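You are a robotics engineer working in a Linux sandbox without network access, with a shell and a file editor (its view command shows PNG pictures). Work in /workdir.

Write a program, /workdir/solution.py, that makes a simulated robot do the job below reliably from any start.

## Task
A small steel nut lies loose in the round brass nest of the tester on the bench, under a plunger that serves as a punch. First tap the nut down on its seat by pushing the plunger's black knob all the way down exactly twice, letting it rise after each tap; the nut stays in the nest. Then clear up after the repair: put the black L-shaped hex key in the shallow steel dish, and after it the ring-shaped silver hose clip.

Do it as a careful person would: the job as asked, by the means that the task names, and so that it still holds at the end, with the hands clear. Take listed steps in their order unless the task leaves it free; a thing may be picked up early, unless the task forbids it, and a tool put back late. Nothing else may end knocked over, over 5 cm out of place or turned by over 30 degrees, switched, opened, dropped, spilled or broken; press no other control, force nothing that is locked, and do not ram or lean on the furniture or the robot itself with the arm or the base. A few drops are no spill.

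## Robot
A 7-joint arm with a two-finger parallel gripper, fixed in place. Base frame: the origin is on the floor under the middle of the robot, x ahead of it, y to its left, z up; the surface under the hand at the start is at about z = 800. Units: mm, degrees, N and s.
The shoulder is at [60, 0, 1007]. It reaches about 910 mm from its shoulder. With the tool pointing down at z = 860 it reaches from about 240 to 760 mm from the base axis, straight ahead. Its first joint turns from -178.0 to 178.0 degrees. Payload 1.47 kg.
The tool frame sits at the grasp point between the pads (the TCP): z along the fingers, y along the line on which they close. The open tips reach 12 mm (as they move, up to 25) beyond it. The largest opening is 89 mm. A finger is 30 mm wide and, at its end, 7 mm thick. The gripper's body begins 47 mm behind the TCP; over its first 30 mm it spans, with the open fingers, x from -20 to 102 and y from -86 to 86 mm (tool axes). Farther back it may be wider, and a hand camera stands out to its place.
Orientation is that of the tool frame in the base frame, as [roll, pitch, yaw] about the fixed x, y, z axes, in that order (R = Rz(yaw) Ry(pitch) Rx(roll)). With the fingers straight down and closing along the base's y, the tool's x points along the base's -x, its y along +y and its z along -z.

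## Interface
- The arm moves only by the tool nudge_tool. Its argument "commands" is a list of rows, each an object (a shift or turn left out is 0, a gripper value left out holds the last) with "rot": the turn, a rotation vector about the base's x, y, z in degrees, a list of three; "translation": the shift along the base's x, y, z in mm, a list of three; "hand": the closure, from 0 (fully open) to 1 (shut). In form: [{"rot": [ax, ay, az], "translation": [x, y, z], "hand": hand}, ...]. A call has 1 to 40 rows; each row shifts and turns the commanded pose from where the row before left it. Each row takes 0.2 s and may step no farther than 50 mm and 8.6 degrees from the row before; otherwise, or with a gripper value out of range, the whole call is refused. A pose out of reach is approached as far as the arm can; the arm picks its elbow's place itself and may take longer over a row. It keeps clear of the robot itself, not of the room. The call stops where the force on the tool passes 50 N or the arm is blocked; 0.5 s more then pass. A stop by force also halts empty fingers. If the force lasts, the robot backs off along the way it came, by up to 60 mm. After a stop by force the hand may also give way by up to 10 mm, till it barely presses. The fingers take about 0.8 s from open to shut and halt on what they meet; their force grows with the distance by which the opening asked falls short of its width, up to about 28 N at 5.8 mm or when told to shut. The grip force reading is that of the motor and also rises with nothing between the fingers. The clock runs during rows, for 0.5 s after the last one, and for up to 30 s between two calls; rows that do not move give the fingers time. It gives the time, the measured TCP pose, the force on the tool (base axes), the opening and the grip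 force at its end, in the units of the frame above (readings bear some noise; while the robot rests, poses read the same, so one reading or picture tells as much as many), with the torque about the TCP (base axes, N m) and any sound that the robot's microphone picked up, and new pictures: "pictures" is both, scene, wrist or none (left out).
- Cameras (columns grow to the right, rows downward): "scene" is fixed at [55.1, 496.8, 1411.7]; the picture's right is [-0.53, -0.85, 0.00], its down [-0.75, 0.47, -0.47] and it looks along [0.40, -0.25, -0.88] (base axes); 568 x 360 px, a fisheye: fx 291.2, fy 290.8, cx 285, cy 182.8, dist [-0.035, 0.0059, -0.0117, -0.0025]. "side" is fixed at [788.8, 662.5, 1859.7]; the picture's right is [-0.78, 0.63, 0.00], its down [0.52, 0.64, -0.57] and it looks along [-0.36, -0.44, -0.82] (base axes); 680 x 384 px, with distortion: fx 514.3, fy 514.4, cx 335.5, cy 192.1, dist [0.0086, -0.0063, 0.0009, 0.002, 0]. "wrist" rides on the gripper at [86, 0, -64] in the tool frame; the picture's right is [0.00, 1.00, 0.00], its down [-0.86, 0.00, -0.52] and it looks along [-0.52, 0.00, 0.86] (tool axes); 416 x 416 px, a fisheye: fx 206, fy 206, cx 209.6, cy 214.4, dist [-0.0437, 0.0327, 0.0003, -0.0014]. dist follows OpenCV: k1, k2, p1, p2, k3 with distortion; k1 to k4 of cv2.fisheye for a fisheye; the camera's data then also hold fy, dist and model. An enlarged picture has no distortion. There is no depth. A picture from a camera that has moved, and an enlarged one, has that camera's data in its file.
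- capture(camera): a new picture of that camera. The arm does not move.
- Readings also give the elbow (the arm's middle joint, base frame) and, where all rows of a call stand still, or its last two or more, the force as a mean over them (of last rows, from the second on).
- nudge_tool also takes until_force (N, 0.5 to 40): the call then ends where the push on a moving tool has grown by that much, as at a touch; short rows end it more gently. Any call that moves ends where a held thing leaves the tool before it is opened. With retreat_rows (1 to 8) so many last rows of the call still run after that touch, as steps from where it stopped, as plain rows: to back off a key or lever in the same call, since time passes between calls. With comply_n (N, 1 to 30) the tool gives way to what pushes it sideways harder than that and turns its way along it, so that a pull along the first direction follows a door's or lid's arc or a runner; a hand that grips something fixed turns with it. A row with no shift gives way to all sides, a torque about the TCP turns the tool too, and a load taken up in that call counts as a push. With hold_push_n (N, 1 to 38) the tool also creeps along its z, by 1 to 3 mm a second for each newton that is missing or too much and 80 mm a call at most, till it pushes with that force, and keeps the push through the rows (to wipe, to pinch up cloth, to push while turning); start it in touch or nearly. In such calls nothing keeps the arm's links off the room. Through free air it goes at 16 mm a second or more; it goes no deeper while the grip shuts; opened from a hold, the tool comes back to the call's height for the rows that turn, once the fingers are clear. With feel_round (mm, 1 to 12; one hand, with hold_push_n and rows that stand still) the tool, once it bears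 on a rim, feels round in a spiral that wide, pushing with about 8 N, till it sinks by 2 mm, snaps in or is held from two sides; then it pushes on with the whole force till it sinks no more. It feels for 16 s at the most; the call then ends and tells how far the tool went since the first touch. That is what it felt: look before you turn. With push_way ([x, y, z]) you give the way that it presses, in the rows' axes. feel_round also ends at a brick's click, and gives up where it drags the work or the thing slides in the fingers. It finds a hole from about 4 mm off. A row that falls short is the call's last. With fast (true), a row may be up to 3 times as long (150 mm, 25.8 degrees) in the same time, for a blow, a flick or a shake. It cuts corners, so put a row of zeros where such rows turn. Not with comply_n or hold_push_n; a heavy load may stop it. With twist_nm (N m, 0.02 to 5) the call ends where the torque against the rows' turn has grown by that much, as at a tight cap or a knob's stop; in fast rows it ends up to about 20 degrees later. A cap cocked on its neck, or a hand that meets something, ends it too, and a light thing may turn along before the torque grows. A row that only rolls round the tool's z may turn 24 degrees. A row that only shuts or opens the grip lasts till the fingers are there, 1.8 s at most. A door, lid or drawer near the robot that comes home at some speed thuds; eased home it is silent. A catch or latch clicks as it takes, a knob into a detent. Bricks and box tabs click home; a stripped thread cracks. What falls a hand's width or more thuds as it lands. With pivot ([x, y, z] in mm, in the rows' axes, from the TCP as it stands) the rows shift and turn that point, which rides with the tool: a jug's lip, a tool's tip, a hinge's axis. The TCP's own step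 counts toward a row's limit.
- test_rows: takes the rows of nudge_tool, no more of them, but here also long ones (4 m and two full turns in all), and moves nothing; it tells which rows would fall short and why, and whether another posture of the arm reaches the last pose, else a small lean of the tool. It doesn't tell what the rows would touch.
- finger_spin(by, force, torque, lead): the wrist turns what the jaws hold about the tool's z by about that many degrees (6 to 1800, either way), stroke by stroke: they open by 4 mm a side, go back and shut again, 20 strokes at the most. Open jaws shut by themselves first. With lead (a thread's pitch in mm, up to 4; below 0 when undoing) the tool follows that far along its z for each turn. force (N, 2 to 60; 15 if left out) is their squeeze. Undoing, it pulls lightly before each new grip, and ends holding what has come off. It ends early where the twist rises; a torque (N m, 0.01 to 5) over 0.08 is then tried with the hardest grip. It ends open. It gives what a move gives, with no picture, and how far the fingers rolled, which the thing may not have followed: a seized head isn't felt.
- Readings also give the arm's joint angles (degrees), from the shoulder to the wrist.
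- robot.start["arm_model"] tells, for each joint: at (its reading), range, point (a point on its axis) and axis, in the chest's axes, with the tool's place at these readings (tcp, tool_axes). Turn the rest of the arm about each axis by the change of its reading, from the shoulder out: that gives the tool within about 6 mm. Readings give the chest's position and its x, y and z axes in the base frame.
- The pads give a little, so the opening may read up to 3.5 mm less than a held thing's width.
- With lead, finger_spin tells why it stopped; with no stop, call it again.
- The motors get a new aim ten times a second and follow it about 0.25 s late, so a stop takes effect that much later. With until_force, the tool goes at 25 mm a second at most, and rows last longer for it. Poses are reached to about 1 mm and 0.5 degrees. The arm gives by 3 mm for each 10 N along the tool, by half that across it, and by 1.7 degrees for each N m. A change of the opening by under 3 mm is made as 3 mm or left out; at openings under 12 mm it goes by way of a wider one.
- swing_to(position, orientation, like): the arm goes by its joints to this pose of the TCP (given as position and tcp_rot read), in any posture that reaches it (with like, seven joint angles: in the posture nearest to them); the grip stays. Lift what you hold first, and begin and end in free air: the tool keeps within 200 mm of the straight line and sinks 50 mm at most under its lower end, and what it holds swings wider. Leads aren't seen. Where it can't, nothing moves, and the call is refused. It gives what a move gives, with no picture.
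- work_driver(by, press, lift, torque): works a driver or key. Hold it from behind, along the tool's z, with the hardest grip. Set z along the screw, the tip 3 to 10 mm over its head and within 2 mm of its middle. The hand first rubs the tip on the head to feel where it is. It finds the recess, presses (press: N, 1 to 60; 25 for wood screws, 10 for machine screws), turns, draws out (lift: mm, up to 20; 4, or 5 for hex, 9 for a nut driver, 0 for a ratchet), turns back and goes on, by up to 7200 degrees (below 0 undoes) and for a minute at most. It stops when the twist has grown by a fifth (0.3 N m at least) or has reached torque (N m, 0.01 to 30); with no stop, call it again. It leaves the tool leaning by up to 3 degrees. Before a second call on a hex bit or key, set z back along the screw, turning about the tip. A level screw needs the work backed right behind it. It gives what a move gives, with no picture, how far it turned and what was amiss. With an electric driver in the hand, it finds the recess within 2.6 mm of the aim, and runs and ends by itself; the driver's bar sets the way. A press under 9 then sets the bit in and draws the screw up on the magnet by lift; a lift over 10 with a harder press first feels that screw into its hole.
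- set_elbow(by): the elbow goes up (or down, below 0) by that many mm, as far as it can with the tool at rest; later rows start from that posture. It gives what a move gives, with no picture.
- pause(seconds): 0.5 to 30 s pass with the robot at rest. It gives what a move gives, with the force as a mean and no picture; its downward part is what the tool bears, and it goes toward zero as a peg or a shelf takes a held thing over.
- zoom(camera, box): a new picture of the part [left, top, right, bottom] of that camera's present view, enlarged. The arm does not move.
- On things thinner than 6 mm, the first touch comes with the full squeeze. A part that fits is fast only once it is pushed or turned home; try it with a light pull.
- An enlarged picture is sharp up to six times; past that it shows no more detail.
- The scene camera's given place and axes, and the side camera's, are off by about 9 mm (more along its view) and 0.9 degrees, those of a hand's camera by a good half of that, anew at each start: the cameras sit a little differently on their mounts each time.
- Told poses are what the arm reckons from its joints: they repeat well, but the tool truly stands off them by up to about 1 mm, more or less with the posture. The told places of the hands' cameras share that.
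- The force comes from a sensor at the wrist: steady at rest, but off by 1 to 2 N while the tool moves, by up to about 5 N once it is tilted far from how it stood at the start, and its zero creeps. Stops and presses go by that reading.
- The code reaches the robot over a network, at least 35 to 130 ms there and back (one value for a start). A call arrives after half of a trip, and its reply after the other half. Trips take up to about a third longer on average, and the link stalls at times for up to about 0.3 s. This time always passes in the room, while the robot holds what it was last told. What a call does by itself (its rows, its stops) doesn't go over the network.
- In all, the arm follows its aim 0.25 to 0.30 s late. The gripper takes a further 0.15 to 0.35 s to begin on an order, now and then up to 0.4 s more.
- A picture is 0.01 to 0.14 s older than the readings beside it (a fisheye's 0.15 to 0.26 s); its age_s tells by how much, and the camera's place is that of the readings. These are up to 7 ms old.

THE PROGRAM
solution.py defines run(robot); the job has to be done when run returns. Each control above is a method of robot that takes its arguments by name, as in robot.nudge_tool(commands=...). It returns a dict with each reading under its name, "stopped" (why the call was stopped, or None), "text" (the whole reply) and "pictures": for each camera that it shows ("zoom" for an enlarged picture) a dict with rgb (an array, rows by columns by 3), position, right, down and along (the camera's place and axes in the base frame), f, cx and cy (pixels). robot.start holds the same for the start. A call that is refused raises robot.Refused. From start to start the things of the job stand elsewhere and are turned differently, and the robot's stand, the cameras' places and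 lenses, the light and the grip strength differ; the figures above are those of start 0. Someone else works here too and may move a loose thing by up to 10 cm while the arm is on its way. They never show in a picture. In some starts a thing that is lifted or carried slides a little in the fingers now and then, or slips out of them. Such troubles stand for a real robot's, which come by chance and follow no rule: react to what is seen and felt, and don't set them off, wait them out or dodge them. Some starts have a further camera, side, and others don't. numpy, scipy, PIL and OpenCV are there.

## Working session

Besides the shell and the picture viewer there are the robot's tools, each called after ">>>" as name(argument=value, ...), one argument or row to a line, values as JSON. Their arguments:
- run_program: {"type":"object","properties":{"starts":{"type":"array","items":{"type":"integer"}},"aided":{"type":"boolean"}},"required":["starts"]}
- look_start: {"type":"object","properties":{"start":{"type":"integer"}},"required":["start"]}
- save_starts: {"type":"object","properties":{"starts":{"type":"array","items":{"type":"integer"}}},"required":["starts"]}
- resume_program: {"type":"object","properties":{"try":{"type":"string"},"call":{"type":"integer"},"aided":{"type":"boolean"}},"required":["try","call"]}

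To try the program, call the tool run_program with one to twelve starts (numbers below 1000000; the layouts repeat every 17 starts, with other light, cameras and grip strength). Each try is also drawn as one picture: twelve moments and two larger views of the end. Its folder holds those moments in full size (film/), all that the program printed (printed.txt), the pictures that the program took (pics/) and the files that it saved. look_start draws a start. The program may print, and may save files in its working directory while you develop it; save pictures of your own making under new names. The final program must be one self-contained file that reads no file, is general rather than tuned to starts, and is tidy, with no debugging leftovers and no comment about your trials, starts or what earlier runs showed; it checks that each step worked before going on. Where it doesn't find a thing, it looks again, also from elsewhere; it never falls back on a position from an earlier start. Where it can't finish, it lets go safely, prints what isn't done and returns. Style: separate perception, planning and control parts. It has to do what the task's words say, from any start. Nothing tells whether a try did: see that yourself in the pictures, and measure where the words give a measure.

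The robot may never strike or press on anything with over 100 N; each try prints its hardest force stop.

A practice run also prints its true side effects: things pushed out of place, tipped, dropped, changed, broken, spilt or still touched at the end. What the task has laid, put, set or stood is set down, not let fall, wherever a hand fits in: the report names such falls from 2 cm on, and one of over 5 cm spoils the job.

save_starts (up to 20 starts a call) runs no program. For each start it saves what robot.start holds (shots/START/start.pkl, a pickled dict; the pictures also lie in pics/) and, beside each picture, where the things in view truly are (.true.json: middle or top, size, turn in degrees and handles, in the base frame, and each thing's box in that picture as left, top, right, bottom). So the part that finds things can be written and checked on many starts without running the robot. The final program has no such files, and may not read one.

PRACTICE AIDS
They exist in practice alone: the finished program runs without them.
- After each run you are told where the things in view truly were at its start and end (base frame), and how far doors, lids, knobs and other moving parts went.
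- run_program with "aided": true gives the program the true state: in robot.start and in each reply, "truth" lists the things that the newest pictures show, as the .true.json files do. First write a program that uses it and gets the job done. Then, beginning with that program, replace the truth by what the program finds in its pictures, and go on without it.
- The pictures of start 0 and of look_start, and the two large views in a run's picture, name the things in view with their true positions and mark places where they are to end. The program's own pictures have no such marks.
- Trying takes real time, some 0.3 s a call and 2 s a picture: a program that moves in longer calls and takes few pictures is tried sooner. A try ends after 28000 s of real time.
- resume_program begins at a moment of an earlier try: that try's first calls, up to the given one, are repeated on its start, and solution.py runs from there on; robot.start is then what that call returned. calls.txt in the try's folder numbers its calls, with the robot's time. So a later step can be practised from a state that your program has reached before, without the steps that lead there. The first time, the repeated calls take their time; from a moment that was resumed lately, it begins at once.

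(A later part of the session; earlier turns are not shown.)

>>> run_program(
  starts=[2,5,8,13,16,3],
  aided=true,
)

```text
start 2: the program ran to its end; ended at 429 s after 229 calls; force stops 0; side effects: dish was pushed out of place; hose clip was let fall 3 cm into its place; picture: runs/015_start2/film.png
truly, at the start (base frame, mm): tester plunger middle [622.0, 354.0, 1006.0], slid to -0.0 (shut 0.0, open 62.0); hex key middle [368.0, 93.0, 802.0], turned 157.0 degrees; steel parts dish middle [207.0, 332.0, 821.0], turned 169.0 degrees; hose clip middle [429.0, -29.0, 806.0], turned 71.0 degrees
truly, at the end (base frame, mm): tester plunger middle [622.0, 354.0, 1006.0], slid to -0.0 (shut 0.0, open 62.0); hex key middle [273.0, 307.0, 816.0], turned 136.0 degrees; steel parts dish middle [269.0, 311.0, 821.0], turned 173.0 degrees; hose clip middle [305.0, 304.0, 819.0], turned 168.0 degrees; sponge middle [445.0, 375.0, 816.0]; moulded cap middle [527.0, 244.0, 811.0], turned -45.0 degrees; moulded cap middle [587.0, 184.0, 811.0], turned -5.0 degrees
truly, parts that move: tester plunger slides from 0 (shut) to 62 (open) mm: -0 at the start, -0 to 62 on the way, -0 at the end; tester reset button slides from 0 (shut) to 4 (open) mm: -0 at the start, -0 to -0 on the way, -0 at the end; tester power switch turns from 0 (shut) to 90 (open) degrees: 0 at the start, 0 to 0 on the way, 0 at the end; tester air valve turns from 0 (shut) to 90 (open) degrees: 0 at the start, 0 to 0 on the way, 0 at the end; kitchen scale tare button slides from 0 (shut) to 2 (open) mm: -0 at the start, -0 to -0 on the way, -0 at the end
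Done: the nut is tapped twice, and the hex key and the hose clip lie in the dish.

start 5: the program ran to its end; ended at 370 s after 199 calls; force stops 0; side effects: hex key was let fall 4 cm into its place; picture: runs/015_start5/film.png
truly, at the start (base frame, mm): tester plunger middle [640.0, -240.0, 1006.0], slid to -0.0 (shut 0.0, open 62.0); hex key middle [305.0, -261.0, 802.0], turned 131.0 degrees; steel parts dish middle [269.0, 9.0, 821.0], turned 17.0 degrees; hose clip middle [427.0, -246.0, 806.0], turned -37.0 degrees
truly, at the end (base frame, mm): tester plunger middle [640.0, -240.0, 1006.0], slid to -0.0 (shut 0.0, open 62.0); hex key middle [318.0, 9.0, 802.0], turned 81.0 degrees; steel parts dish middle [269.0, 9.0, 821.0], turned 17.0 degrees; hose clip middle [427.0, -246.0, 806.0], turned -37.0 degrees; sponge middle [530.0, -100.0, 816.0]; mould plate middle [745.0, 354.0, 895.0], turned -90.0 degrees; moulded cap middle [495.0, -250.0, 811.0], turned -90.0 degrees
truly, parts that move: tester plunger slides from 0 (shut) to 62 (open) mm: -0 at the start, -0 to 62 on the way, -0 at the end; tester reset button slides from 0 (shut) to 4 (open) mm: -0 at the start, -0 to -0 on the way, -0 at the end; tester power switch turns from 0 (shut) to 90 (open) degrees: 0 at the start, 0 to 0 on the way, 0 at the end; tester air valve turns from 0 (shut) to 90 (open) degrees: 0 at the start, 0 to 0 on the way, 0 at the end
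Not done: the hex key in the dish, the hose clip in the dish (the hex key wasn't found).

start 8: the program ran to its end; ended at 703 s after 383 calls; force stops 0; side effects: hex key was dropped, not set down; hex key was let fall 5 cm into its place; picture: runs/015_start8/film.png
truly, at the start (base frame, mm): tester plunger middle [728.0, 318.0, 1006.0], slid to -0.0 (shut 0.0, open 62.0); hex key middle [571.0, 50.0, 802.0], turned -139.0 degrees; steel parts dish middle [196.0, 397.0, 821.0], turned -5.0 degrees; hose clip middle [488.0, 198.0, 806.0], turned 36.0 degrees
truly, at the end (base frame, mm): tester plunger middle [728.0, 318.0, 1006.0], slid to -0.0 (shut 0.0, open 62.0); hex key middle [347.0, 433.0, 802.0], turned -52.0 degrees; steel parts dish middle [196.0, 396.0, 821.0], turned -5.0 degrees; hose clip middle [488.0, 198.0, 806.0], turned 36.0 degrees; sponge middle [551.0, 340.0, 816.0]
truly, parts that move: tester plunger slides from 0 (shut) to 62 (open) mm: -0 at the start, -0 to 62 on the way, -0 at the end; tester reset button slides from 0 (shut) to 4 (open) mm: -0 at the start, -0 to -0 on the way, -0 at the end; tester power switch turns from 0 (shut) to 90 (open) degrees: 0 at the start, 0 to 0 on the way, 0 at the end; tester air valve turns from 0 (shut) to 90 (open) degrees: 0 at the start, 0 to 0 on the way, 0 at the end; kitchen scale tare button slides from 0 (shut) to 2 (open) mm: -0 at the start, -0 to -0 on the way, -0 at the end
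Not done: the hex key in the dish, the hose clip in the dish (the hex key couldn't be brought to the dish).

start 13: the program ran to its end; ended at 507 s after 334 calls; force stops 2, the hardest at 50 N; side effects: hex key was let fall 4 cm into its place; picture: runs/015_start13/film.png
truly, at the start (base frame, mm): tester plunger middle [657.0, 318.0, 1006.0], slid to -0.0 (shut 0.0, open 62.0); hex key middle [334.0, 100.0, 802.0], turned -82.0 degrees; steel parts dish middle [139.0, 330.0, 821.0], turned 43.0 degrees; hose clip middle [535.0, 103.0, 806.0], turned -135.0 degrees
truly, at the end (base frame, mm): tester plunger middle [657.0, 318.0, 1006.0], slid to -0.0 (shut 0.0, open 62.0); hex key middle [272.0, 440.0, 802.0], turned -105.0 degrees; steel parts dish middle [122.0, 388.0, 821.0], turned 43.0 degrees; hose clip middle [535.0, 103.0, 806.0], turned -135.0 degrees; sponge middle [481.0, 340.0, 816.0]
truly, parts that move: tester plunger slides from 0 (shut) to 62 (open) mm: -0 at the start, -0 to 62 on the way, -0 at the end; tester reset button slides from 0 (shut) to 4 (open) mm: -0 at the start, -0 to -0 on the way, -0 at the end; tester power switch turns from 0 (shut) to 90 (open) degrees: 0 at the start, 0 to 0 on the way, 0 at the end; tester air valve turns from 0 (shut) to 90 (open) degrees: 0 at the start, 0 to 0 on the way, 0 at the end
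Not done: the hex key in the dish, the hose clip in the dish (the hex key couldn't be brought to the dish).

start 16: the program ran to its end; ended at 958 s after 485 calls; force stops 0; side effects: hose clip was let fall 3 cm into its place; picture: runs/015_start16/film.png
truly, at the start (base frame, mm): tester plunger middle [657.0, 318.0, 1006.0], slid to -0.0 (shut 0.0, open 62.0); hex key middle [518.0, 73.0, 802.0], turned 9.0 degrees; steel parts dish middle [237.0, 232.0, 821.0], turned 20.0 degrees; hose clip middle [405.0, 53.0, 806.0], turned 14.0 degrees
truly, at the end (base frame, mm): tester plunger middle [657.0, 318.0, 1006.0], slid to -0.0 (shut 0.0, open 62.0); hex key middle [239.0, 237.0, 816.0], turned 110.0 degrees; steel parts dish middle [237.0, 232.0, 821.0], turned 20.0 degrees; hose clip middle [214.0, 269.0, 823.0], turned 121.0 degrees; sponge middle [481.0, 340.0, 816.0]; moulded cap middle [562.0, 209.0, 811.0], turned -45.0 degrees
truly, parts that move: tester plunger slides from 0 (shut) to 62 (open) mm: -0 at the start, -0 to 62 on the way, -0 at the end; tester reset button slides from 0 (shut) to 4 (open) mm: -0 at the start, -0 to -0 on the way, -0 at the end; tester power switch turns from 0 (shut) to 90 (open) degrees: 0 at the start, 0 to 0 on the way, 0 at the end; tester air valve turns from 0 (shut) to 90 (open) degrees: 0 at the start, 0 to 0 on the way, 0 at the end; kitchen scale tare button slides from 0 (shut) to 2 (open) mm: -0 at the start, -0 to -0 on the way, -0 at the end
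Done: the nut is tapped twice, and the hex key and the hose clip lie in the dish.

start 3: the program ran to its end; ended at 657 s after 361 calls; force stops 0; side effects: none; picture: runs/015_start3/film.png
truly, at the start (base frame, mm): tester plunger middle [690.0, -240.0, 1006.0], slid to -0.0 (shut 0.0, open 62.0); hex key middle [399.0, -330.0, 802.0], turned -51.0 degrees; steel parts dish middle [403.0, 76.0, 821.0], turned 15.0 degrees; hose clip middle [387.0, -85.0, 806.0], turned 149.0 degrees
truly, at the end (base frame, mm): tester plunger middle [690.0, -240.0, 1006.0], slid to -0.0 (shut 0.0, open 62.0); hex key middle [380.0, -55.0, 814.0], turned 58.0 degrees; steel parts dish middle [405.0, 39.0, 821.0], turned -3.0 degrees; hose clip middle [400.0, -88.0, 819.0], turned 166.0 degrees; sponge middle [580.0, -100.0, 816.0]; moulded cap middle [545.0, -250.0, 811.0], turned -90.0 degrees; moulded cap middle [545.0, -335.0, 811.0], turned -50.0 degrees
truly, parts that move: tester plunger slides from 0 (shut) to 62 (open) mm: -0 at the start, -0 to 62 on the way, -0 at the end; tester reset button slides from 0 (shut) to 4 (open) mm: -0 at the start, -0 to -0 on the way, -0 at the end; tester power switch turns from 0 (shut) to 90 (open) degrees: 0 at the start, 0 to 0 on the way, 0 at the end; tester air valve turns from 0 (shut) to 90 (open) degrees: 0 at the start, 0 to 0 on the way, 0 at the end
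Not done: the hex key in the dish, the hose clip in the dish (the hex key couldn't be brought to the dish).
```

```bash
cd /workdir && python3 sm.py '015*' | sed 's/cal\[.*hT//' | grep "^015\|FAIL\|DRAW\|-#\|STOP\|MOVED" | cut -c1-330; python3 sm.py '015*' | grep -o "off3[12]\|DROP\|SLIP" | sort | uniq -c
```

```text
015_start13  (r301 z2 t0) K90 v0 pick6.5 
   DROP89/a22/in108 DISHMOVED-17,58 (r137 z2 t0) K91 v0 pick5.9 SLIP@80z56 (r145 z2 t0) K95 K89 v0 pick5.9 
   DROP84/a74/in143 (r158 z2 t0) K94 K-#24 K-#26 K95 K87 v56 pickFAIL K83 v53 pickFAIL K76 v56 pickFAIL K82 v75 pickFAIL K69#32 v52 pickFAIL K76 v56 pickFAIL K83 v75 pickFAIL K69#35 v75 pickFAIL K63#36 v75 pickFAIL K68#37 v75 pickFAIL K62#38 v56 pickFAIL K75 v56 pickFAIL K83 v54 pickFAIL K76 STOP:5: the force on the tool passed 
015_start16  (r322 z2 t0) K89 v0 notthere#17 pickFAIL (r403 z2 t0) K93 K91 v0 pick5.9 
   DROP88/a11/in100 (r69 z31 t105) K67#26 V0 DRAW (r76 z2 t180) K-#27 K-#29 K81 v5 DRAW (r97 z2 t180) K78 K88 v0 pick6.3 SLIP@180z54 (r61 z31 t73) K76 V0 pick4.3 V1 (r12 z16 t0) K86 IN V0 pick5.9 v2 BACK (r398 z2 t0) K90 v0 pick5.9 SLIP@223z22 (r281 z2 t0) K91 v0 pick6.3 
   DROP98/a57/in139 (r144 z2 t0) K93 K87 v0 pick6.3 SLIP@306z55 (r115 z2 t180) K96 K79 v0 pick6.3 SLIP@321z55 (r67 z2 t0) K-#52 K60#54 v5 DRAW (r98 z2 t0) K86 v0 pick6.3 off31 SLIP@348z55 (r68 z2 t0) K64#56 v5 DRAW (r89 z2 t0) K82 K87 v1 pick5.9 V0 (r2 z16 t0) K92 IN (r245 z6 t0) C75 v-4 pick39.9 
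   DROP73/a17/in91 (r131 z5 t175) C83 C81 v-5 pick41.9 SLIP@407z55 (r125 z19 t91) C-#63 C-#65 C-#66 C-#68 C-#69 ST74 v-5 pick51.2 
   DROP59/a77/in75 (r50 z31 t143) C69#74 V13 DRAW (r43 z23 t166) C80 IN (r5 z16 t0) K90
015_start2  (r288 z2 t0) K91 v0 pick6.0 
   DROP78/a36/in154 DISHMOVED15,-6 (r98 z13 t97) K77 v0 pick4.8 off31 
   DROP74/a7/in125 DISHMOVED16,0 (r101 z14 t111) K61#21 v0 pick5.6 off31 
   DROP76/a4/in137 DISHMOVED7,-11 (r99 z13 t87) K80 v11 DRAW (r99 z13 t84) K61#24 K79 v0 pick4.4 off32 
   DROP75/a6/in148 DISHMOVED10,-7 (r99 z14 t74) K71 v0 pick4.8 off32 V0 DISHMOVED14,4 (r5 z16 t180) K92 IN (r375 z6 t0) C82 v-5 pick40.0 
015_start3  (r406 z2 t0) K90 v0 pick5.9 SLIP@65z22 K90 v0 pick6.5 SLIP@78z23 (r321 z2 t0) K90 v5 notthere#20 pickFAIL (r293 z2 t0) K85 K89 v0 pick6.5 
   DROP85/a4/in111 DISHMOVED5,-14 (r100 z13 t88) K79 v0 pick4.3 off31 
   DROP95/a0/in105 DISHMOVED5,-15 (r101 z13 t80) K82 v12 pickFAIL K79 v8 DRAW (r101 z13 t78) K66#33 K75 v0 pick5.2 off32 
   DROP90/a4/in105 DISHMOVED-8,-8 (r99 z13 t91) K83 v12 pickFAIL K84 v8 DRAW (r98 z13 t89) K-#37 K81 v36 pickFAIL K85 v6 DRAW (r98 z13 t85) K69#41 K80 v36 pickFAIL K81 v12 DRAW (r97 z14 t71) K64#44 v36 pickFAIL K69#45 v-1 DRAW K69#46 v34 pickFAIL K70 v-1 DRAW K68#48 v36 pickFAIL K77 v36 pickFAIL K70 v36 pickFAIL K72 v-1 DRAW K77
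015_start5  (r272 z2 t0) K84 v0 pick6.0 
   DROP67/a73/in128 (r51 z2 t0) K-#21 K-#23 K-#24 K-#25 K-#27 K-#28 K-#29 TUCKED v4 DRAW (r66 z2 t0) K72 K86 v4 DRAW (r97 z2 t0) K84 v0 pick6.4 
   DROP86/a61/in139 (r49 z2 t0) K-#34 K-#36 K-#37 K-#39 K-#40 K-#41 K-#42 K-#43 K-#44 K-#45 K-#46 K-#53 K-#54 K-#61 K-#62
015_start8  (r510 z2 t0) K91 v0 pick6.5 SLIP@67z22 (r202 z2 t0) K93 v0 pick6.0 
   DROP84/a46/in138 (r116 z2 t0) K93 v32 pickFAIL K89 v2 pick6.5 SLIP@134z55 (r51 z2 t180) K-#25 K-#27 K-#28 K-#30 TUCKED v4 DRAW (r57 z2 t180) K74 K-#32 K-#34 K-#35 K-#37 K74 K-#39 TUCKED v4 DRAW (r87 z2 t180) K91 K91 v0 pick6.5 
   DROP96/a22/in111 (r155 z2 t0) K96 K93 v18 pickFAIL K93 v17 pickFAIL K93 v17 pickFAIL K93 v16 pickFAIL K93 v75 pickFAIL K93 v70 pickFAIL K93 v101 pickFAIL K94 v102 pickFAIL K93 v18 pickFAIL K93 v19 pickFAIL K93 v17 pickFAIL K93 v16 pickFAIL K93 v75 pickFAIL K93
     35 DROP
     15 SLIP
      6 off31
      8 off32
```

```bash
cd /workdir && cat build.sh && wc -l src/*.py && cat src/a_base.py src/b_perc.py
```

```text
#!/bin/bash
# usage: build.sh [trace]
cd /workdir
python3 - "$1" <<'P'
import glob,sys
s='\n'.join(open(f).read() for f in sorted(glob.glob('src/*.py')))
if sys.argv[1]: s+=open('devtrace.txt').read()
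if sys.argv[1]=='stress': s+=open('stress.txt').read()
open('solution.py','w').write(s)
P
python3 -c "import solution" && wc -l solution.py
  149 src/a_base.py
  513 src/b_perc.py
  254 src/c_plan.py
  149 src/d_control.py
  264 src/e_job.py
 1329 total
"""Tap the nut twice with the tester's plunger, then put the hex key and the hose clip in the dish.

The file has four parts: perception (pictures to places), planning (places to hand poses),
control (hand poses to robot calls) and the job, which joins them and checks every step.
Lengths are in mm, angles in degrees and forces in N, in the base frame unless noted.
"""
from contextlib import suppress
from dataclasses import dataclass, replace

import cv2
import numpy as np
from scipy import ndimage, optimize
from scipy.spatial import ConvexHull
from scipy.spatial.transform import Rotation

# The room and the things; heights are above the bench.
BENCH_Z = 800.0
KNOB_RADIUS, KNOB_TOP, KNOB_THICK = 23.8, 286.0, 10.0
NEST_RADIUS, NEST_TOP = 29.0, 52.0
PLUNGER_TRAVEL = 62.0
KEY_LONG, KEY_SHORT, KEY_THICK = 92.0, 33.0, 5.5
CLIP_RADIUS, CLIP_HEIGHT, CLIP_SCREW_REACH = 20.5, 12.0, 29.0
DISH_RADIUS, DISH_HEIGHT = 73.0, 42.0
DISH_FLOOR_RADIUS, DISH_FLOOR = 62.0, 14.0

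# The robot.
SHOULDER = np.array([60.0, 0.0])
FOOT_RADIUS = 75.0
FULL_OPENING = 89.0
TIP_REACH = 25.0
FINGER_HALF_WIDTH, FINGER_THICK = 15.0, 10.0
CAMERA_PLACE = np.array([86.0, 0.0, -64.0])


def heading(angle):
    """Level unit vectors for the given angles."""
    angle = np.radians(angle)
    return np.stack([np.cos(angle), np.sin(angle)], axis=-1)


def angle_of(vector):
    return float(np.degrees(np.arctan2(vector[1], vector[0])))


def wrap(angle):
    return (angle + 180.0) % 360.0 - 180.0


def turned(points, angle):
    """Level points turned about the origin."""
    return np.asarray(points, float) @ np.array([heading(angle), heading(angle + 90.0)])


def above(xy, height):
    """Points in space at a height above the bench."""
    xy = np.asarray(xy, float)
    return np.concatenate([xy, np.full(xy.shape[:-1] + (1,), BENCH_Z + height)], axis=-1)


def bearing(xy):
    """The direction in which the arm reaches out to a place."""
    return angle_of(np.asarray(xy)[:2] - SHOULDER)


def distance(a, b):
    return float(np.linalg.norm(np.asarray(a) - np.asarray(b)))


def tool_axes(yaw, lean=0.0):
    """The tool's axes with the camera's side toward yaw and the fingers leaning that way."""
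    return Rotation.from_euler("xyz", [180.0, -lean, yaw], degrees=True).as_matrix()


# ------------------------------------------------------------------------------------------------
# Perception
# ------------------------------------------------------------------------------------------------

class Grid:
    """A square of cells on a level plane; columns run along x and rows along y."""

    def __init__(self, centre, reach, cell):
        half = int(round(reach / cell))
        self.cell = cell
        self.origin = np.asarray(centre, float) - half * cell
        steps = np.arange(2 * half + 1) * cell
        self.xy = self.origin + np.stack(np.meshgrid(steps, steps), axis=-1)

    def read(self, image, xy):
        """The image's values at the given places."""
        at = (np.asarray(xy, float) - self.origin) / self.cell
        return ndimage.map_coordinates(image, [at[..., 1], at[..., 0]], order=1, mode="nearest")


class View:
    """A picture of the hand camera with the tool's pose at which it was taken."""

    def __init__(self, picture, tcp, axes):
        self.picture = picture
        self.tcp, self.tool = np.asarray(tcp, float), axes
        self.eye = np.asarray(picture["position"], float)
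        self.axes = np.array([picture["right"], picture["down"], picture["along"]], float).T
        self.rgb = picture["rgb"].astype(np.float32)

    def carried_to(self, tcp, axes):
        """The same camera as it stands with the tool at another pose."""
        turn = axes @ self.tool.T
        picture = dict(self.picture, position=tcp + turn @ (self.eye - self.tcp))
        picture["right"], picture["down"], picture["along"] = (turn @ self.axes).T
        return View(picture, tcp, axes)

    def project(self, points):
        """The columns and rows at which points show."""
        lens = self.picture
        x, y, z = np.moveaxis((points - self.eye) @ self.axes, -1, 0)
        if lens.get("model") == "fisheye":
            radius = np.hypot(x, y) + 1e-9
            angle = np.arctan2(radius, z)
            scale = angle * np.polyval([*lens["dist"][::-1], 1.0], angle ** 2) / radius
        else:
            scale = 1.0 / np.maximum(z, 1e-3)
        return lens["cx"] + lens["f"] * x * scale, lens["cy"] + lens.get("fy", lens["f"]) * y * scale

    def shows(self, points):
        """Which points are in the picture and on the near side of the fingers."""
        column, row = self.project(points)
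        rows, columns = self.rgb.shape[:2]
        rays = points - self.eye
        in_lens = rays @ self.axes[:, 2] > np.cos(np.radians(57.0)) * np.linalg.norm(rays, axis=-1)
        finger_edge = self.tcp + self.tool @ [FINGER_HALF_WIDTH + 6.0, 0.0, TIP_REACH + 4.0]
        past_fingers = rays @ np.cross(self.tool[:, 1], finger_edge - self.eye) > 0
        framed = (column > 1) & (column < columns - 2) & (row > 1) & (row < rows - 2)
        return framed & in_lens & past_fingers

    def through(self, points, height):
        """Where the rays toward points meet a level plane."""
        rays = points - self.eye
        return self.eye[:2] + rays[..., :2] * (BENCH_Z + height - self.eye[2]) / rays[..., 2:]

    def colours(self, points):
        """The colours seen toward a two-dimensional array of points."""
        column, row = self.project(points)
        return cv2.remap(self.rgb, column.astype(np.float32), row.astype(np.float32),
                         cv2.INTER_LINEAR, borderMode=cv2.BORDER_REPLICATE)

    def plan(self, grid, height):
        """The picture laid on a level plane, and the cells that it covers."""
        points = above(grid.xy, height)
        return self.colours(points), self.shows(points)


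@dataclass(frozen=True)
class Dish:
    NAME, SURE = "steel dish", 0.55
    centre: np.ndarray
    score: float

    def radii(self, xy):
        return np.linalg.norm(xy - self.centre, axis=-1)

    def wall_gap(self, xy):
        """The distance from places to the dish's sloping wall."""
        return np.maximum(self.radii(xy) - DISH_RADIUS, DISH_FLOOR_RADIUS - self.radii(xy))

    def room_for(self, fingers):
        """The gap between the wall and the fingers' footprint, which has to be all inside or all outside."""
        radii = self.radii(fingers)
        return max(radii.min() - (DISH_RADIUS + 4.0), DISH_FLOOR_RADIUS + 2.0 - radii.max())

    def level_at(self, xy):
        """The height of the ground at a place."""
        return DISH_FLOOR if self.radii(xy) < DISH_RADIUS else 0.0

    def props_up(self, thing):
        """Whether a thing lies across the dish's wall."""
        gaps = self.wall_gap(thing.outline())
        return gaps.min() < 0.0 and gaps.max() > 15.0

    def crowds(self, thing):
        """Whether a thing is at or near the dish's wall."""
        return self.wall_gap(thing.outline()).min() < 28.0

    def bears(self, thing):
        """Whether a thing rests in the dish, though perhaps against its wall."""
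        return self.radii(thing.outline()).mean() < DISH_FLOOR_RADIUS

    def holds(self, thing):
        """Whether a thing is wholly within the dish's rim."""
        return self.radii(thing.outline()).max() < DISH_RADIUS - 2.0


@dataclass(frozen=True)
class Key:
    """The long arm runs from the corner toward yaw, the short one to its left (1), right (-1) or upright (0)."""
    NAME, SURE = "hex key", 0.6
    corner: np.ndarray
    yaw: float
    side: int
    score: float = 0.0

    @property
    def centre(self):
        """The middle of the smallest circle round the key."""
        return self.at([KEY_LONG / 2, KEY_SHORT / 2])

    def at(self, points):
        return self.corner + turned(np.multiply(points, [1.0, self.side]), self.yaw)

    def outline(self):
        return self.at([[x, 0.0] for x in np.linspace(0.0, KEY_LONG, 20)]
                       + [[0.0, y] for y in np.linspace(5.0, KEY_SHORT, 7)])


@dataclass(frozen=True)
class TuckedKey:
    """The points that show of a key which has slid under the dish's overhang."""
    NAME = Key.NAME
    points: np.ndarray

    @property
    def centre(self):
        return self.points.mean(axis=0)

    def outline(self):
        return self.points


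@dataclass(frozen=True)
class Clip:
    """A ring with its screw housing toward yaw."""
    NAME, SURE = "hose clip", 0.58
    centre: np.ndarray
    yaw: float
    score: float = 0.0

    def outline(self):
        screw = [[CLIP_SCREW_REACH - 1.0, y] for y in (-13.0, -6.0, 0.0, 6.0, 13.0)]
        ring = CLIP_RADIUS * heading(np.arange(0.0, 360.0, 20.0))
        return self.centre + turned(np.vstack([ring, screw]), self.yaw)


class StandingClip(Clip):
    """A clip that stands or leans on its edge, with its axis toward yaw."""
    SURE = 0.5

    def outline(self):
        sides = [[x, y] for x in (-CLIP_HEIGHT / 2, CLIP_HEIGHT / 2) for y in np.linspace(-1.0, 1.0, 7) * CLIP_RADIUS]
        return self.centre + turned(sides, self.yaw)


def smooth(image, sigma):
    return cv2.GaussianBlur(image, (0, 0), sigma)


def disc(cells):
    return cv2.getStructuringElement(cv2.MORPH_ELLIPSE, (cells, cells))


def lightness(colours):
    """Logarithmic brightness, whose differences do not depend on the exposure."""
    return np.log(colours.mean(axis=-1) + 20.0)


def blackness(shades):
    """1 for black and 0 for light colours, which are given as shares of white."""
    return np.clip((0.7 - shades.max(axis=-1)) / 0.3, 0.0, 1.0)


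def slopes(image):
    return cv2.Sobel(image, cv2.CV_32F, 1, 0) / 8.0, cv2.Sobel(image, cv2.CV_32F, 0, 1) / 8.0


def band_mean(image, grid, inner, outer, weight=None):
    """For each cell, the image's mean over the ring between two radii round it."""
    x, y = np.moveaxis(Grid((0.0, 0.0), outer + grid.cell, grid.cell).xy, -1, 0)
    radius = np.hypot(x, y)
    kernel = np.clip(np.minimum(radius - inner, outer - radius) / grid.cell + 0.5, 0.0, 1.0)
    kernel /= kernel.sum()
    if weight is not None:
        kernel *= weight(2.0 * np.arctan2(y, x))
    return cv2.filter2D(image.astype(np.float32), -1, kernel, borderType=cv2.BORDER_CONSTANT)


def peaks(score, grid, spacing, least, count):
    """The places and values of the highest separate peaks."""
    size = 2 * int(spacing / grid.cell) + 1
    tops = (score >= ndimage.maximum_filter(score, size)) & (score > least)
    order = np.argsort(-score[tops])[:count]
    return [(xy, float(value)) for xy, value in zip(grid.xy[tops][order], score[tops][order])]


def patches_of(mask, grid, least):
    """The connected parts of a mask whose area is at least the given one."""
    labels, _ = ndimage.label(mask)
    return [labels == label for label in 1 + np.flatnonzero(np.bincount(labels.ravel())[1:] * grid.cell ** 2 > least)]


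class Edges:
    """Lightness, edge strength (0 to 1) and edge direction of a view laid on a level plane."""

    def __init__(self, view, grid, height, faint):
        colours, self.seen = view.plan(grid, height)
        self.light = smooth(lightness(colours), 0.8)
        dx, dy = slopes(self.light)
        scale = self.seen / (dx * dx + dy * dy + faint * faint)
        self.grid = grid
        self.strength = (dx * dx + dy * dy) * scale
        self.cos2, self.sin2 = (dx * dx - dy * dy) * scale, 2.0 * dx * dy * scale

    def circle(self, radius, slack, least_seen):
        """For each cell, how well (up to 1) the edges follow a circle round it."""
        band = (self.grid, radius - slack, radius + slack)
        along = band_mean(self.cos2, *band, np.cos) + band_mean(self.sin2, *band, np.sin)
        return along / np.maximum(band_mean(self.seen, *band), least_seen)


def knob_candidates(views):
    """Places where a dark disc stands straight over a brass ring, the likeliest first."""
    grid = Grid(SHOULDER, 900.0, 3.0)
    total, votes = np.zeros(grid.xy.shape[:2]), np.zeros(grid.xy.shape[:2])
    for view in views:
        colours, seen = view.plan(grid, KNOB_TOP - KNOB_THICK / 2)
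        white = np.percentile(colours[seen], 75, axis=0)
        knob = band_mean(blackness(colours / white), grid, -grid.cell, KNOB_RADIUS - 5.0)
        colours, nest_seen = view.plan(grid, NEST_TOP)
        red, green, blue = np.moveaxis(colours / white, -1, 0)
        brass = (red > 1.3 * blue + 0.03) & (green > 1.12 * blue) & (red > green) & (green > 0.6 * red)
        ring = (band_mean(brass, grid, 0.7 * NEST_RADIUS, NEST_RADIUS)
                - band_mean(brass, grid, 1.3 * NEST_RADIUS, 1.7 * NEST_RADIUS))
        seat = band_mean(blackness(colours / white), grid, 0.3 * NEST_RADIUS, 0.6 * NEST_RADIUS)
        usable = ndimage.minimum_filter(seen & nest_seen, 9)
        total += usable * np.clip(ring, 0.0, 1.0) * seat * ndimage.maximum_filter(knob, 7)
        votes += usable
    return [above(xy, KNOB_TOP) for xy, _ in peaks(total / (votes + 0.3), grid, 40.0, 0.12, 3)]


def knob_in(view, guess):
    """The middle of the knob's top from a view straight above it, or None.

    The rim's middle gives the direction and its apparent size the range.
    """
    height = guess[2] - BENCH_Z
    grid = Grid(guess[:2], 70.0, 1.0)
    light = lightness(view.colours(above(grid.xy, height)))
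    contrast = (band_mean(light, grid, KNOB_RADIUS + 2.0, KNOB_RADIUS + 7.0)
                - band_mean(light, grid, -1.0, KNOB_RADIUS - 2.0))
    found = peaks(contrast, grid, 20.0, 0.5, 1)
    if not found:
        return None
    circle = np.append(found[0][0], KNOB_RADIUS)
    spokes, radii = heading(np.arange(0.0, 360.0, 3.0)), np.arange(0.0, 36.0, 0.1)
    for _ in range(2):
        rays = above(circle[:2] + spokes[:, None] * radii[:, None], height)
        grey = ndimage.gaussian_filter1d(view.colours(rays).mean(axis=-1), 3.0, axis=1)
        leaves_black = np.argmax(grey > 1.5 * np.median(grey[:, radii < 10.0]) + 12.0, axis=1)
        near = np.abs(np.arange(len(radii)) - leaves_black[:, None]) < 10
        rim = circle[:2] + spokes * radii[np.argmax(np.gradient(grey, axis=1) * near, axis=1), None]
        fit = optimize.least_squares(lambda c: np.linalg.norm(rim - c[:2], axis=1) - c[2], circle,
                                     loss="cauchy", f_scale=0.3)
        circle = fit.x
    if np.mean(np.abs(fit.fun) < 0.7) < 0.6 or abs(circle[2] / KNOB_RADIUS - 1.0) > 0.25:
        return None
    return view.eye + (above(circle[:2], height) - view.eye) * KNOB_RADIUS / circle[2]
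< truncated lines 381-409 >
...[3:6] / 0.5, (values[8] - BENCH_Z - KNOB_TOP) / 1.0]
        return np.append(misfits(values) / [0.3, 0.3, 0.6], expected)

    start = np.concatenate([np.zeros(6), np.mean([knob for _, knob in sightings], axis=0)])
    values = optimize.least_squares(cost, start, loss="soft_l1", f_scale=2.0).x
    return Mount(values[:3], values[3:6]), values[6:], np.linalg.norm(misfits(values), axis=1).max()


def dishes_in(view, grid):
    """Places where both the dish's rim and the edge of its floor show."""
    slack = 1.5 * grid.cell
    rim = Edges(view, grid, DISH_HEIGHT, 0.02).circle(DISH_RADIUS, slack, 0.4)
    floor = Edges(view, grid, DISH_FLOOR, 0.03).circle(DISH_FLOOR_RADIUS, slack, 0.4)
    return [Dish(xy, score) for xy, score in peaks((rim + floor) / 2, grid, 40.0, 0.2, 3)]


class KeyMatcher:
    """Rates how well a key's pose fits a dark, thin L on a light ground.

    Of a key that stands on edge only the long arm shows from above.
    """
    LONG = np.array([[x, 0.0] for x in np.linspace(8.0, KEY_LONG - 2.0, 24)])
    SHORT = np.array([[0.0, y] for y in np.linspace(9.0, KEY_SHORT - 2.0, 8)])
    BEYOND = np.array([[x, 0.0] for x in (-12.0, -8.0, KEY_LONG + 3.0, KEY_LONG + 6.0, KEY_LONG + 10.0)])
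    FLANK = 6.0

    def __init__(self, view, grid, height, on_edge):
        colours, seen = view.plan(grid, height)
        self.grid, self.on_edge = grid, on_edge
        self.light = smooth(lightness(colours), max(0.5, 1.0 / grid.cell))
        self.seen = seen.astype(np.float32)
        self.white = np.percentile(lightness(view.rgb), 75)

    def darkness(self, key, points, across):
        """How much darker (up to 1) the points are than their flanks."""
        places = key.at(points + self.FLANK * np.multiply.outer([0.0, -1.0, 1.0], across)[:, None])
        middle, left, right = self.grid.read(self.light, places)
        depth = 0.75 * np.minimum(left, right) + 0.25 * np.maximum(left, right) - middle
        lit = np.clip(1.7 + np.median(np.minimum(left, right)) - self.white, 0.0, 1.0)
        return lit * np.tanh(depth / 0.5) * self.grid.read(self.seen, places[0])

    def rated(self, key):
        long_arm = self.darkness(key, self.LONG, [0.0, 1.0]).mean()
        short_arm = 0.7 * long_arm if self.on_edge else self.darkness(key, self.SHORT, [1.0, 0.0]).mean()
        beyond = np.maximum(self.darkness(key, self.BEYOND, [0.0, 1.0]), 0.0).mean()
        score = 0.45 * long_arm + 0.2 * short_arm + 0.35 * min(long_arm, short_arm) - 0.5 * beyond
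        return replace(key, score=float(score))

    def bars(self, count):
        """The middles and directions of the plainest dark bars as long as the long arm."""
        thin = cv2.morphologyEx(self.light, cv2.MORPH_BLACKHAT, disc(2 * round(self.FLANK / self.grid.cell) + 1))
        thin = np.tanh(thin / 0.5) * self.seen
        offsets, yaws, fits = Grid((0.0, 0.0), KEY_LONG / 2 + 5.0, self.grid.cell).xy, np.arange(0, 180, 4), []
        for yaw in yaws:
            along, across = np.moveaxis(np.abs(turned(offsets, -yaw)), -1, 0)
            core = (along < KEY_LONG / 2) * np.exp(-(across / 2.5) ** 2)
            flanks = (along < KEY_LONG / 2) * np.exp(-((across - 10.0) / 4.0) ** 2)
            fits.append(cv2.filter2D(thin, -1, core / core.sum() - flanks / flanks.sum()))
        return [(xy, yaws[np.argmax([self.grid.read(fit, xy[None]) for fit in fits])])
                for xy, _ in peaks(np.max(fits, axis=0), self.grid, 10.0, 0.1, count)]

    def refined(self, key):
        def moved(step):
            return self.rated(replace(key, corner=key.at(step[:2]), yaw=key.yaw + step[2]))

        simplex = np.vstack([np.zeros(3), np.diag([3.0, 1.5, 2.0])])
        options = {"initial_simplex": simplex, "xatol": 0.1, "fatol": 1e-3}
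        return moved(optimize.minimize(lambda step: -moved(step).score, simplex[0],
                                       method="Nelder-Mead", options=options).x)


def keys_in(view, grid, level=0.0, on_edge=False):
    """Poses of an L-shaped key lying on a level, either face up, the likeliest first."""
    matcher, keys = KeyMatcher(view, grid, level + KEY_THICK / 2, on_edge), []
    for middle, direction in matcher.bars(8):
        guesses = [matcher.rated(Key(middle - (KEY_LONG / 2 + slide) * heading(yaw), yaw, side))
                   for yaw in (direction, direction + 180.0) for side in (1, -1) for slide in range(-15, 16, 3)]
        best = matcher.refined(max(guesses, key=lambda key: key.score))
        keys.append(replace(best, side=0) if on_edge else best)
    return sorted(keys, key=lambda key: -key.score)


def clips_in(view, grid, level=0.0):
    """Poses of a thin, closed ring lying on a level, the likeliest first.

    On the bench it also needs room round it, and a middle as light as shaded bench, unlike a cap or a knob.
    """
    top, foot = Edges(view, grid, level + CLIP_HEIGHT, 0.012), Edges(view, grid, level, 0.012)
    bold = Edges(view, grid, level + CLIP_HEIGHT / 2, 0.04)
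    slack = max(1.5, 1.5 * grid.cell)
    ring = 0.6 * top.circle(CLIP_RADIUS, slack, 0.9) + 0.4 * foot.circle(CLIP_RADIUS, slack, 0.9)
    ridges = np.tanh((top.light - smooth(top.light, slack / grid.cell)) / 0.03)
    bright_rim = np.maximum(band_mean(ridges, grid, CLIP_RADIUS - 0.9, CLIP_RADIUS + 0.4), 0.0)
    glints = np.minimum(cv2.morphologyEx(top.light, cv2.MORPH_TOPHAT, disc(15)), 0.2)
    yaws = np.arange(0.0, 360.0, 5.0)

    def rated(centre, score):
        def spokes(image, inner, outer):
            return grid.read(image, centre + heading(yaws)[:, None] * np.linspace(inner, outer, 7)[:, None])

        band, twice = (CLIP_RADIUS - slack, CLIP_RADIUS + slack), heading(2.0 * yaws)
        follows = (spokes(top.cos2, *band) * twice[:, :1] + spokes(top.sin2, *band) * twice[:, 1:]).max(axis=1)
        score = (score + np.percentile(ndimage.uniform_filter1d(follows, 5, mode="wrap"), 20)) / 2
        if not level:
            outside = (CLIP_SCREW_REACH + 4.0, CLIP_SCREW_REACH + 14.0)
            lighter = np.percentile(spokes(top.light, 1.0, 10.0), 75) - np.percentile(spokes(top.light, *outside), 60)
            score -= 3.0 * max(lighter, -0.5 - lighter, 0.0)
            score -= np.percentile(spokes(bold.strength, *outside).max(axis=1), 35)
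        screw = spokes(glints, CLIP_RADIUS + 2.0, CLIP_SCREW_REACH - 2.0).mean(axis=1)
        return Clip(centre, yaws[np.argmax(ndimage.gaussian_filter1d(screw, 2.5, mode="wrap"))], float(score))

    found = peaks(ring + 0.3 * bright_rim, grid, 15.0, 0.15, 30)
    return sorted((rated(*peak) for peak in found), key=lambda clip: -clip.score)


def open_ground(view, points, dish, bench):
    """Which points have bare bench or the dish's floor behind them, and not the dish's wall or the key in it."""
    def gap(xy, height):
        return np.linalg.norm(view.through(points, height) - xy, axis=-1)

    rim, floor, foot = (gap(dish.centre, height) for height in (DISH_HEIGHT, DISH_FLOOR, 0.0))
    ground = (rim > DISH_RADIUS + 5.0) & (foot > DISH_FLOOR_RADIUS + 7.0) & bench.was_bare(view.through(points, 0.0))
    key = surest(filter(dish.holds, keys_in(view, Grid(dish.centre, 90.0, 1.0), DISH_FLOOR)))
    if key:
        off_key = np.min([gap(xy, DISH_FLOOR + KEY_THICK / 2) for xy in key.outline()], axis=0) > 8.0
        ground |= (rim < DISH_RADIUS - 5.0) & (floor < DISH_FLOOR_RADIUS - 5.0) & off_key
    return ground


def standing_clips_in(view, grid, dish, bench):
    """Sharp-edged, colourless things with a glint that are about as long as the clip, the likeliest first."""
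    points = above(grid.xy, CLIP_SCREW_REACH)
    colours, ground = view.colours(points), open_ground(view, points, dish, bench) & view.shows(points)
    if not ground.any():
        return []
    light = smooth(lightness(colours), 0.7)
    detail = np.hypot(*slopes(light - smooth(light, 2.0)))
    sharp = ground & (detail > max(0.013, 5.0 * np.percentile(detail[ground], 25)))
    white, clips = np.percentile(colours[ground], 70, axis=0), []
    for patch in patches_of(smooth(sharp.astype(np.float32), 3.0) > 0.25, grid, 300.0):
        xy, shades = grid.xy[patch], colours[patch] / white
        yaw = angle_of(np.linalg.eigh(np.cov(xy.T))[1][:, 0])
        low, high = np.percentile(turned(xy, -yaw), [1, 99], axis=0)
        if shades.min(axis=1).max() > 1.0 and np.percentile(np.ptp(shades, axis=1), 75) < 0.12:
            misfit = abs(high[1] - low[1] - 2 * CLIP_RADIUS - 3.0) / 32.0
            clips.append(StandingClip(turned((low + high) / 2, yaw), yaw, 1.0 - misfit))
    return sorted((clip for clip in clips if clip.score > clip.SURE), key=lambda clip: -clip.score)


def tucked_keys_in(view, grid, dish, bench):
    """Thin, dark things that stick out from under the dish's rim, the largest first."""
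    points = above(grid.xy, KEY_THICK / 2)
    past_rim = dish.radii(view.through(points, DISH_HEIGHT)) - DISH_RADIUS
    ground = (past_rim > 4.0) & view.shows(points) & bench.was_bare(grid.xy)
    light = smooth(lightness(view.colours(points)), 1.0) * ground
    thin = ground & (cv2.morphologyEx(light, cv2.MORPH_BLACKHAT, disc(2 * round(7.0 / grid.cell) + 1)) > 0.2)
    parts = [patch for patch in patches_of(thin, grid, 25.0)
             if past_rim[patch].min() < 12.0 and dish.radii(grid.xy[patch]).max() > DISH_RADIUS + 7.0]
    return [TuckedKey(grid.xy[patch][::8]) for patch in sorted(parts, key=np.sum, reverse=True)]


def key_lies_at(view, key):
    """Whether the key's long arm shows from end to end where it is expected."""
    along, across = np.meshgrid(np.linspace(10.0, KEY_LONG - 10.0, 19), np.arange(-10.0, 10.5), indexing="ij")
    light = lightness(view.colours(above(key.at(np.stack([along, across], axis=-1)), KEY_THICK / 2)))
    return np.sum(light.max(axis=1) - light[:, 5:-5].min(axis=1) < 0.25) <= 2


FINDERS = {Dish: dishes_in, Key: keys_in, Clip: clips_in}


def surest(things):
    return max((thing for thing in things if thing.score > thing.SURE), key=lambda thing: thing.score, default=None)


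def dish_sighted(view, place):
    """The dish, if a close view of a place shows it beyond doubt."""
    return surest(dishes_in(view, Grid(place, 190.0, 1.5)))


def thing_sighted(kind, view, place, dish):
    """The key or the clip, if a close view of a place shows it beyond doubt, on the bench or in the dish."""
    found = [thing for thing in FINDERS[kind](view, Grid(place, 140.0, 0.7)) if not dish.bears(thing)]
    if dish.radii(place) < 170.0:
        found += filter(dish.bears, FINDERS[kind](view, Grid(dish.centre, 120.0, 0.7), DISH_FLOOR))
        if kind is Key and not surest(found):
            found = filter(dish.props_up, keys_in(view, Grid(place, 140.0, 0.7), 2 * DISH_FLOOR, on_edge=True))
    return surest(found)


def fallen_thing_sighted(kind, view, place, dish, bench):
    """What may be the key or the clip after a fall, judged by less than its whole shape, where nothing was before."""
    found = {Key: tucked_keys_in, Clip: standing_clips_in}[kind](view, Grid(place, 140.0, 0.7), dish, bench)
    return found[0] if found else None


def likely_places(kind, views, bench=None):
    """Where overview pictures suggest a thing of a kind, the likeliest place first."""
    found = [thing for view in views for thing in FINDERS[kind](view, Grid(view.eye[:2], 380.0, 2.0))
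             if thing.score > 0.5 * kind.SURE and (bench is None or bench.surrounds(thing.centre))]

    def support(thing):
        return sum(other.score ** 4 for other in found if distance(other.centre, thing.centre) < 20.0)

    places = []
    for thing in sorted(found, key=lambda thing: (support(thing), thing.score), reverse=True):
        if all(distance(thing.centre, place) > 50.0 for place in places):
            places.append(thing.centre)
    return places[:3]


def bare_bench(views, grid, dish):
    """The cells that show bare bench: the plain patch round the dish, followed from view to view."""
    gap = dish.radii(grid.xy) - DISH_RADIUS
    votes, looks = np.zeros(gap.shape), np.zeros(gap.shape)
    for view in sorted(views, key=lambda view: distance(view.eye[:2], dish.centre)):
        colours, seen = view.plan(grid, 0.0)
        steep = np.hypot(*slopes(smooth(np.log(colours + 20.0), 1.0))).max(axis=-1) / grid.cell
        plain = cv2.medianBlur(((steep < 0.009) & seen).astype(np.uint8), 3)
        patches, count = ndimage.label(cv2.erode(plain, disc(13)))
        if votes.any():
            chosen = np.bincount(patches[votes > 0], minlength=count + 1) > 300
        else:
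            beside = (gap > 20.0) & (gap < 60.0) & (patches > 0)
            weight = np.bincount(patches[beside], colours[beside].mean(axis=-1) ** 3, count + 1)
            chosen = weight > 0.5 * weight.max()
        votes += cv2.dilate((chosen[patches] & (patches > 0)).astype(np.uint8), disc(13))
        looks += seen
    return votes >= np.clip(looks - 1, 1, 2)


class Bench:
    """A map of the bench: its front edge, the clutter on it, and the broad things, which count as tall."""

    def __init__(self, views, dish):
        self.grid = Grid(SHOULDER, 800.0, 2.0)
        self.bare = bare_bench(views, self.grid, dish)
        rim = dish.centre + DISH_RADIUS * heading(np.arange(0.0, 360.0, 30.0))
        sides = ConvexHull(np.vstack([self.grid.xy[self.bare], rim])).equations
        self.front = sides[np.argmax(sides[:, :2] @ SHOULDER + sides[:, 2])]
        self.vacate([dish.centre], DISH_RADIUS + 20.0)

    def inset(self, xy):
        """How far places lie behind the front edge."""
        return -(xy @ self.front[:2] + self.front[2])

    def surrounds(self, xy):
        """Whether there is bare bench round a place."""
        return self.bare[np.linalg.norm(self.grid.xy - xy, axis=-1) < 90.0].sum() * self.grid.cell ** 2 > 50.0 ** 2

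    def was_bare(self, xy):
        """Which places are on the bench with nothing there on the map, whose outlines are a little generous."""
        return (self.inset(xy) > 15.0) & (self.clutter_gap(xy) > -4.0)

    def vacate(self, points, margin):
        """Takes the footprint of a known thing off the map."""
        for point in points:
            self.bare |= np.linalg.norm(self.grid.xy - point, axis=-1) < margin
        taken = ~self.bare & (self.inset(self.grid.xy) > 6.0)
        clutter = cv2.morphologyEx(taken.astype(np.uint8), cv2.MORPH_OPEN, disc(11))
        tall = clutter & cv2.dilate(cv2.erode(clutter, disc(41)), disc(65))
        tall |= np.linalg.norm(self.grid.xy - SHOULDER, axis=-1) < FOOT_RADIUS
        self.gaps = [self.grid.cell * (ndimage.distance_transform_edt(1 - mask) - ndimage.distance_transform_edt(mask))
                     for mask in (clutter, tall)]

    def clutter_gap(self, xy):
        """The distance from places to anything that stands on the bench, below zero inside it."""
        return self.grid.read(self.gaps[0], xy)

    def tall_gap(self, xy):
        """The distance from places to the tall things, below zero inside them."""
        return self.grid.read(self.gaps[1], xy)
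```

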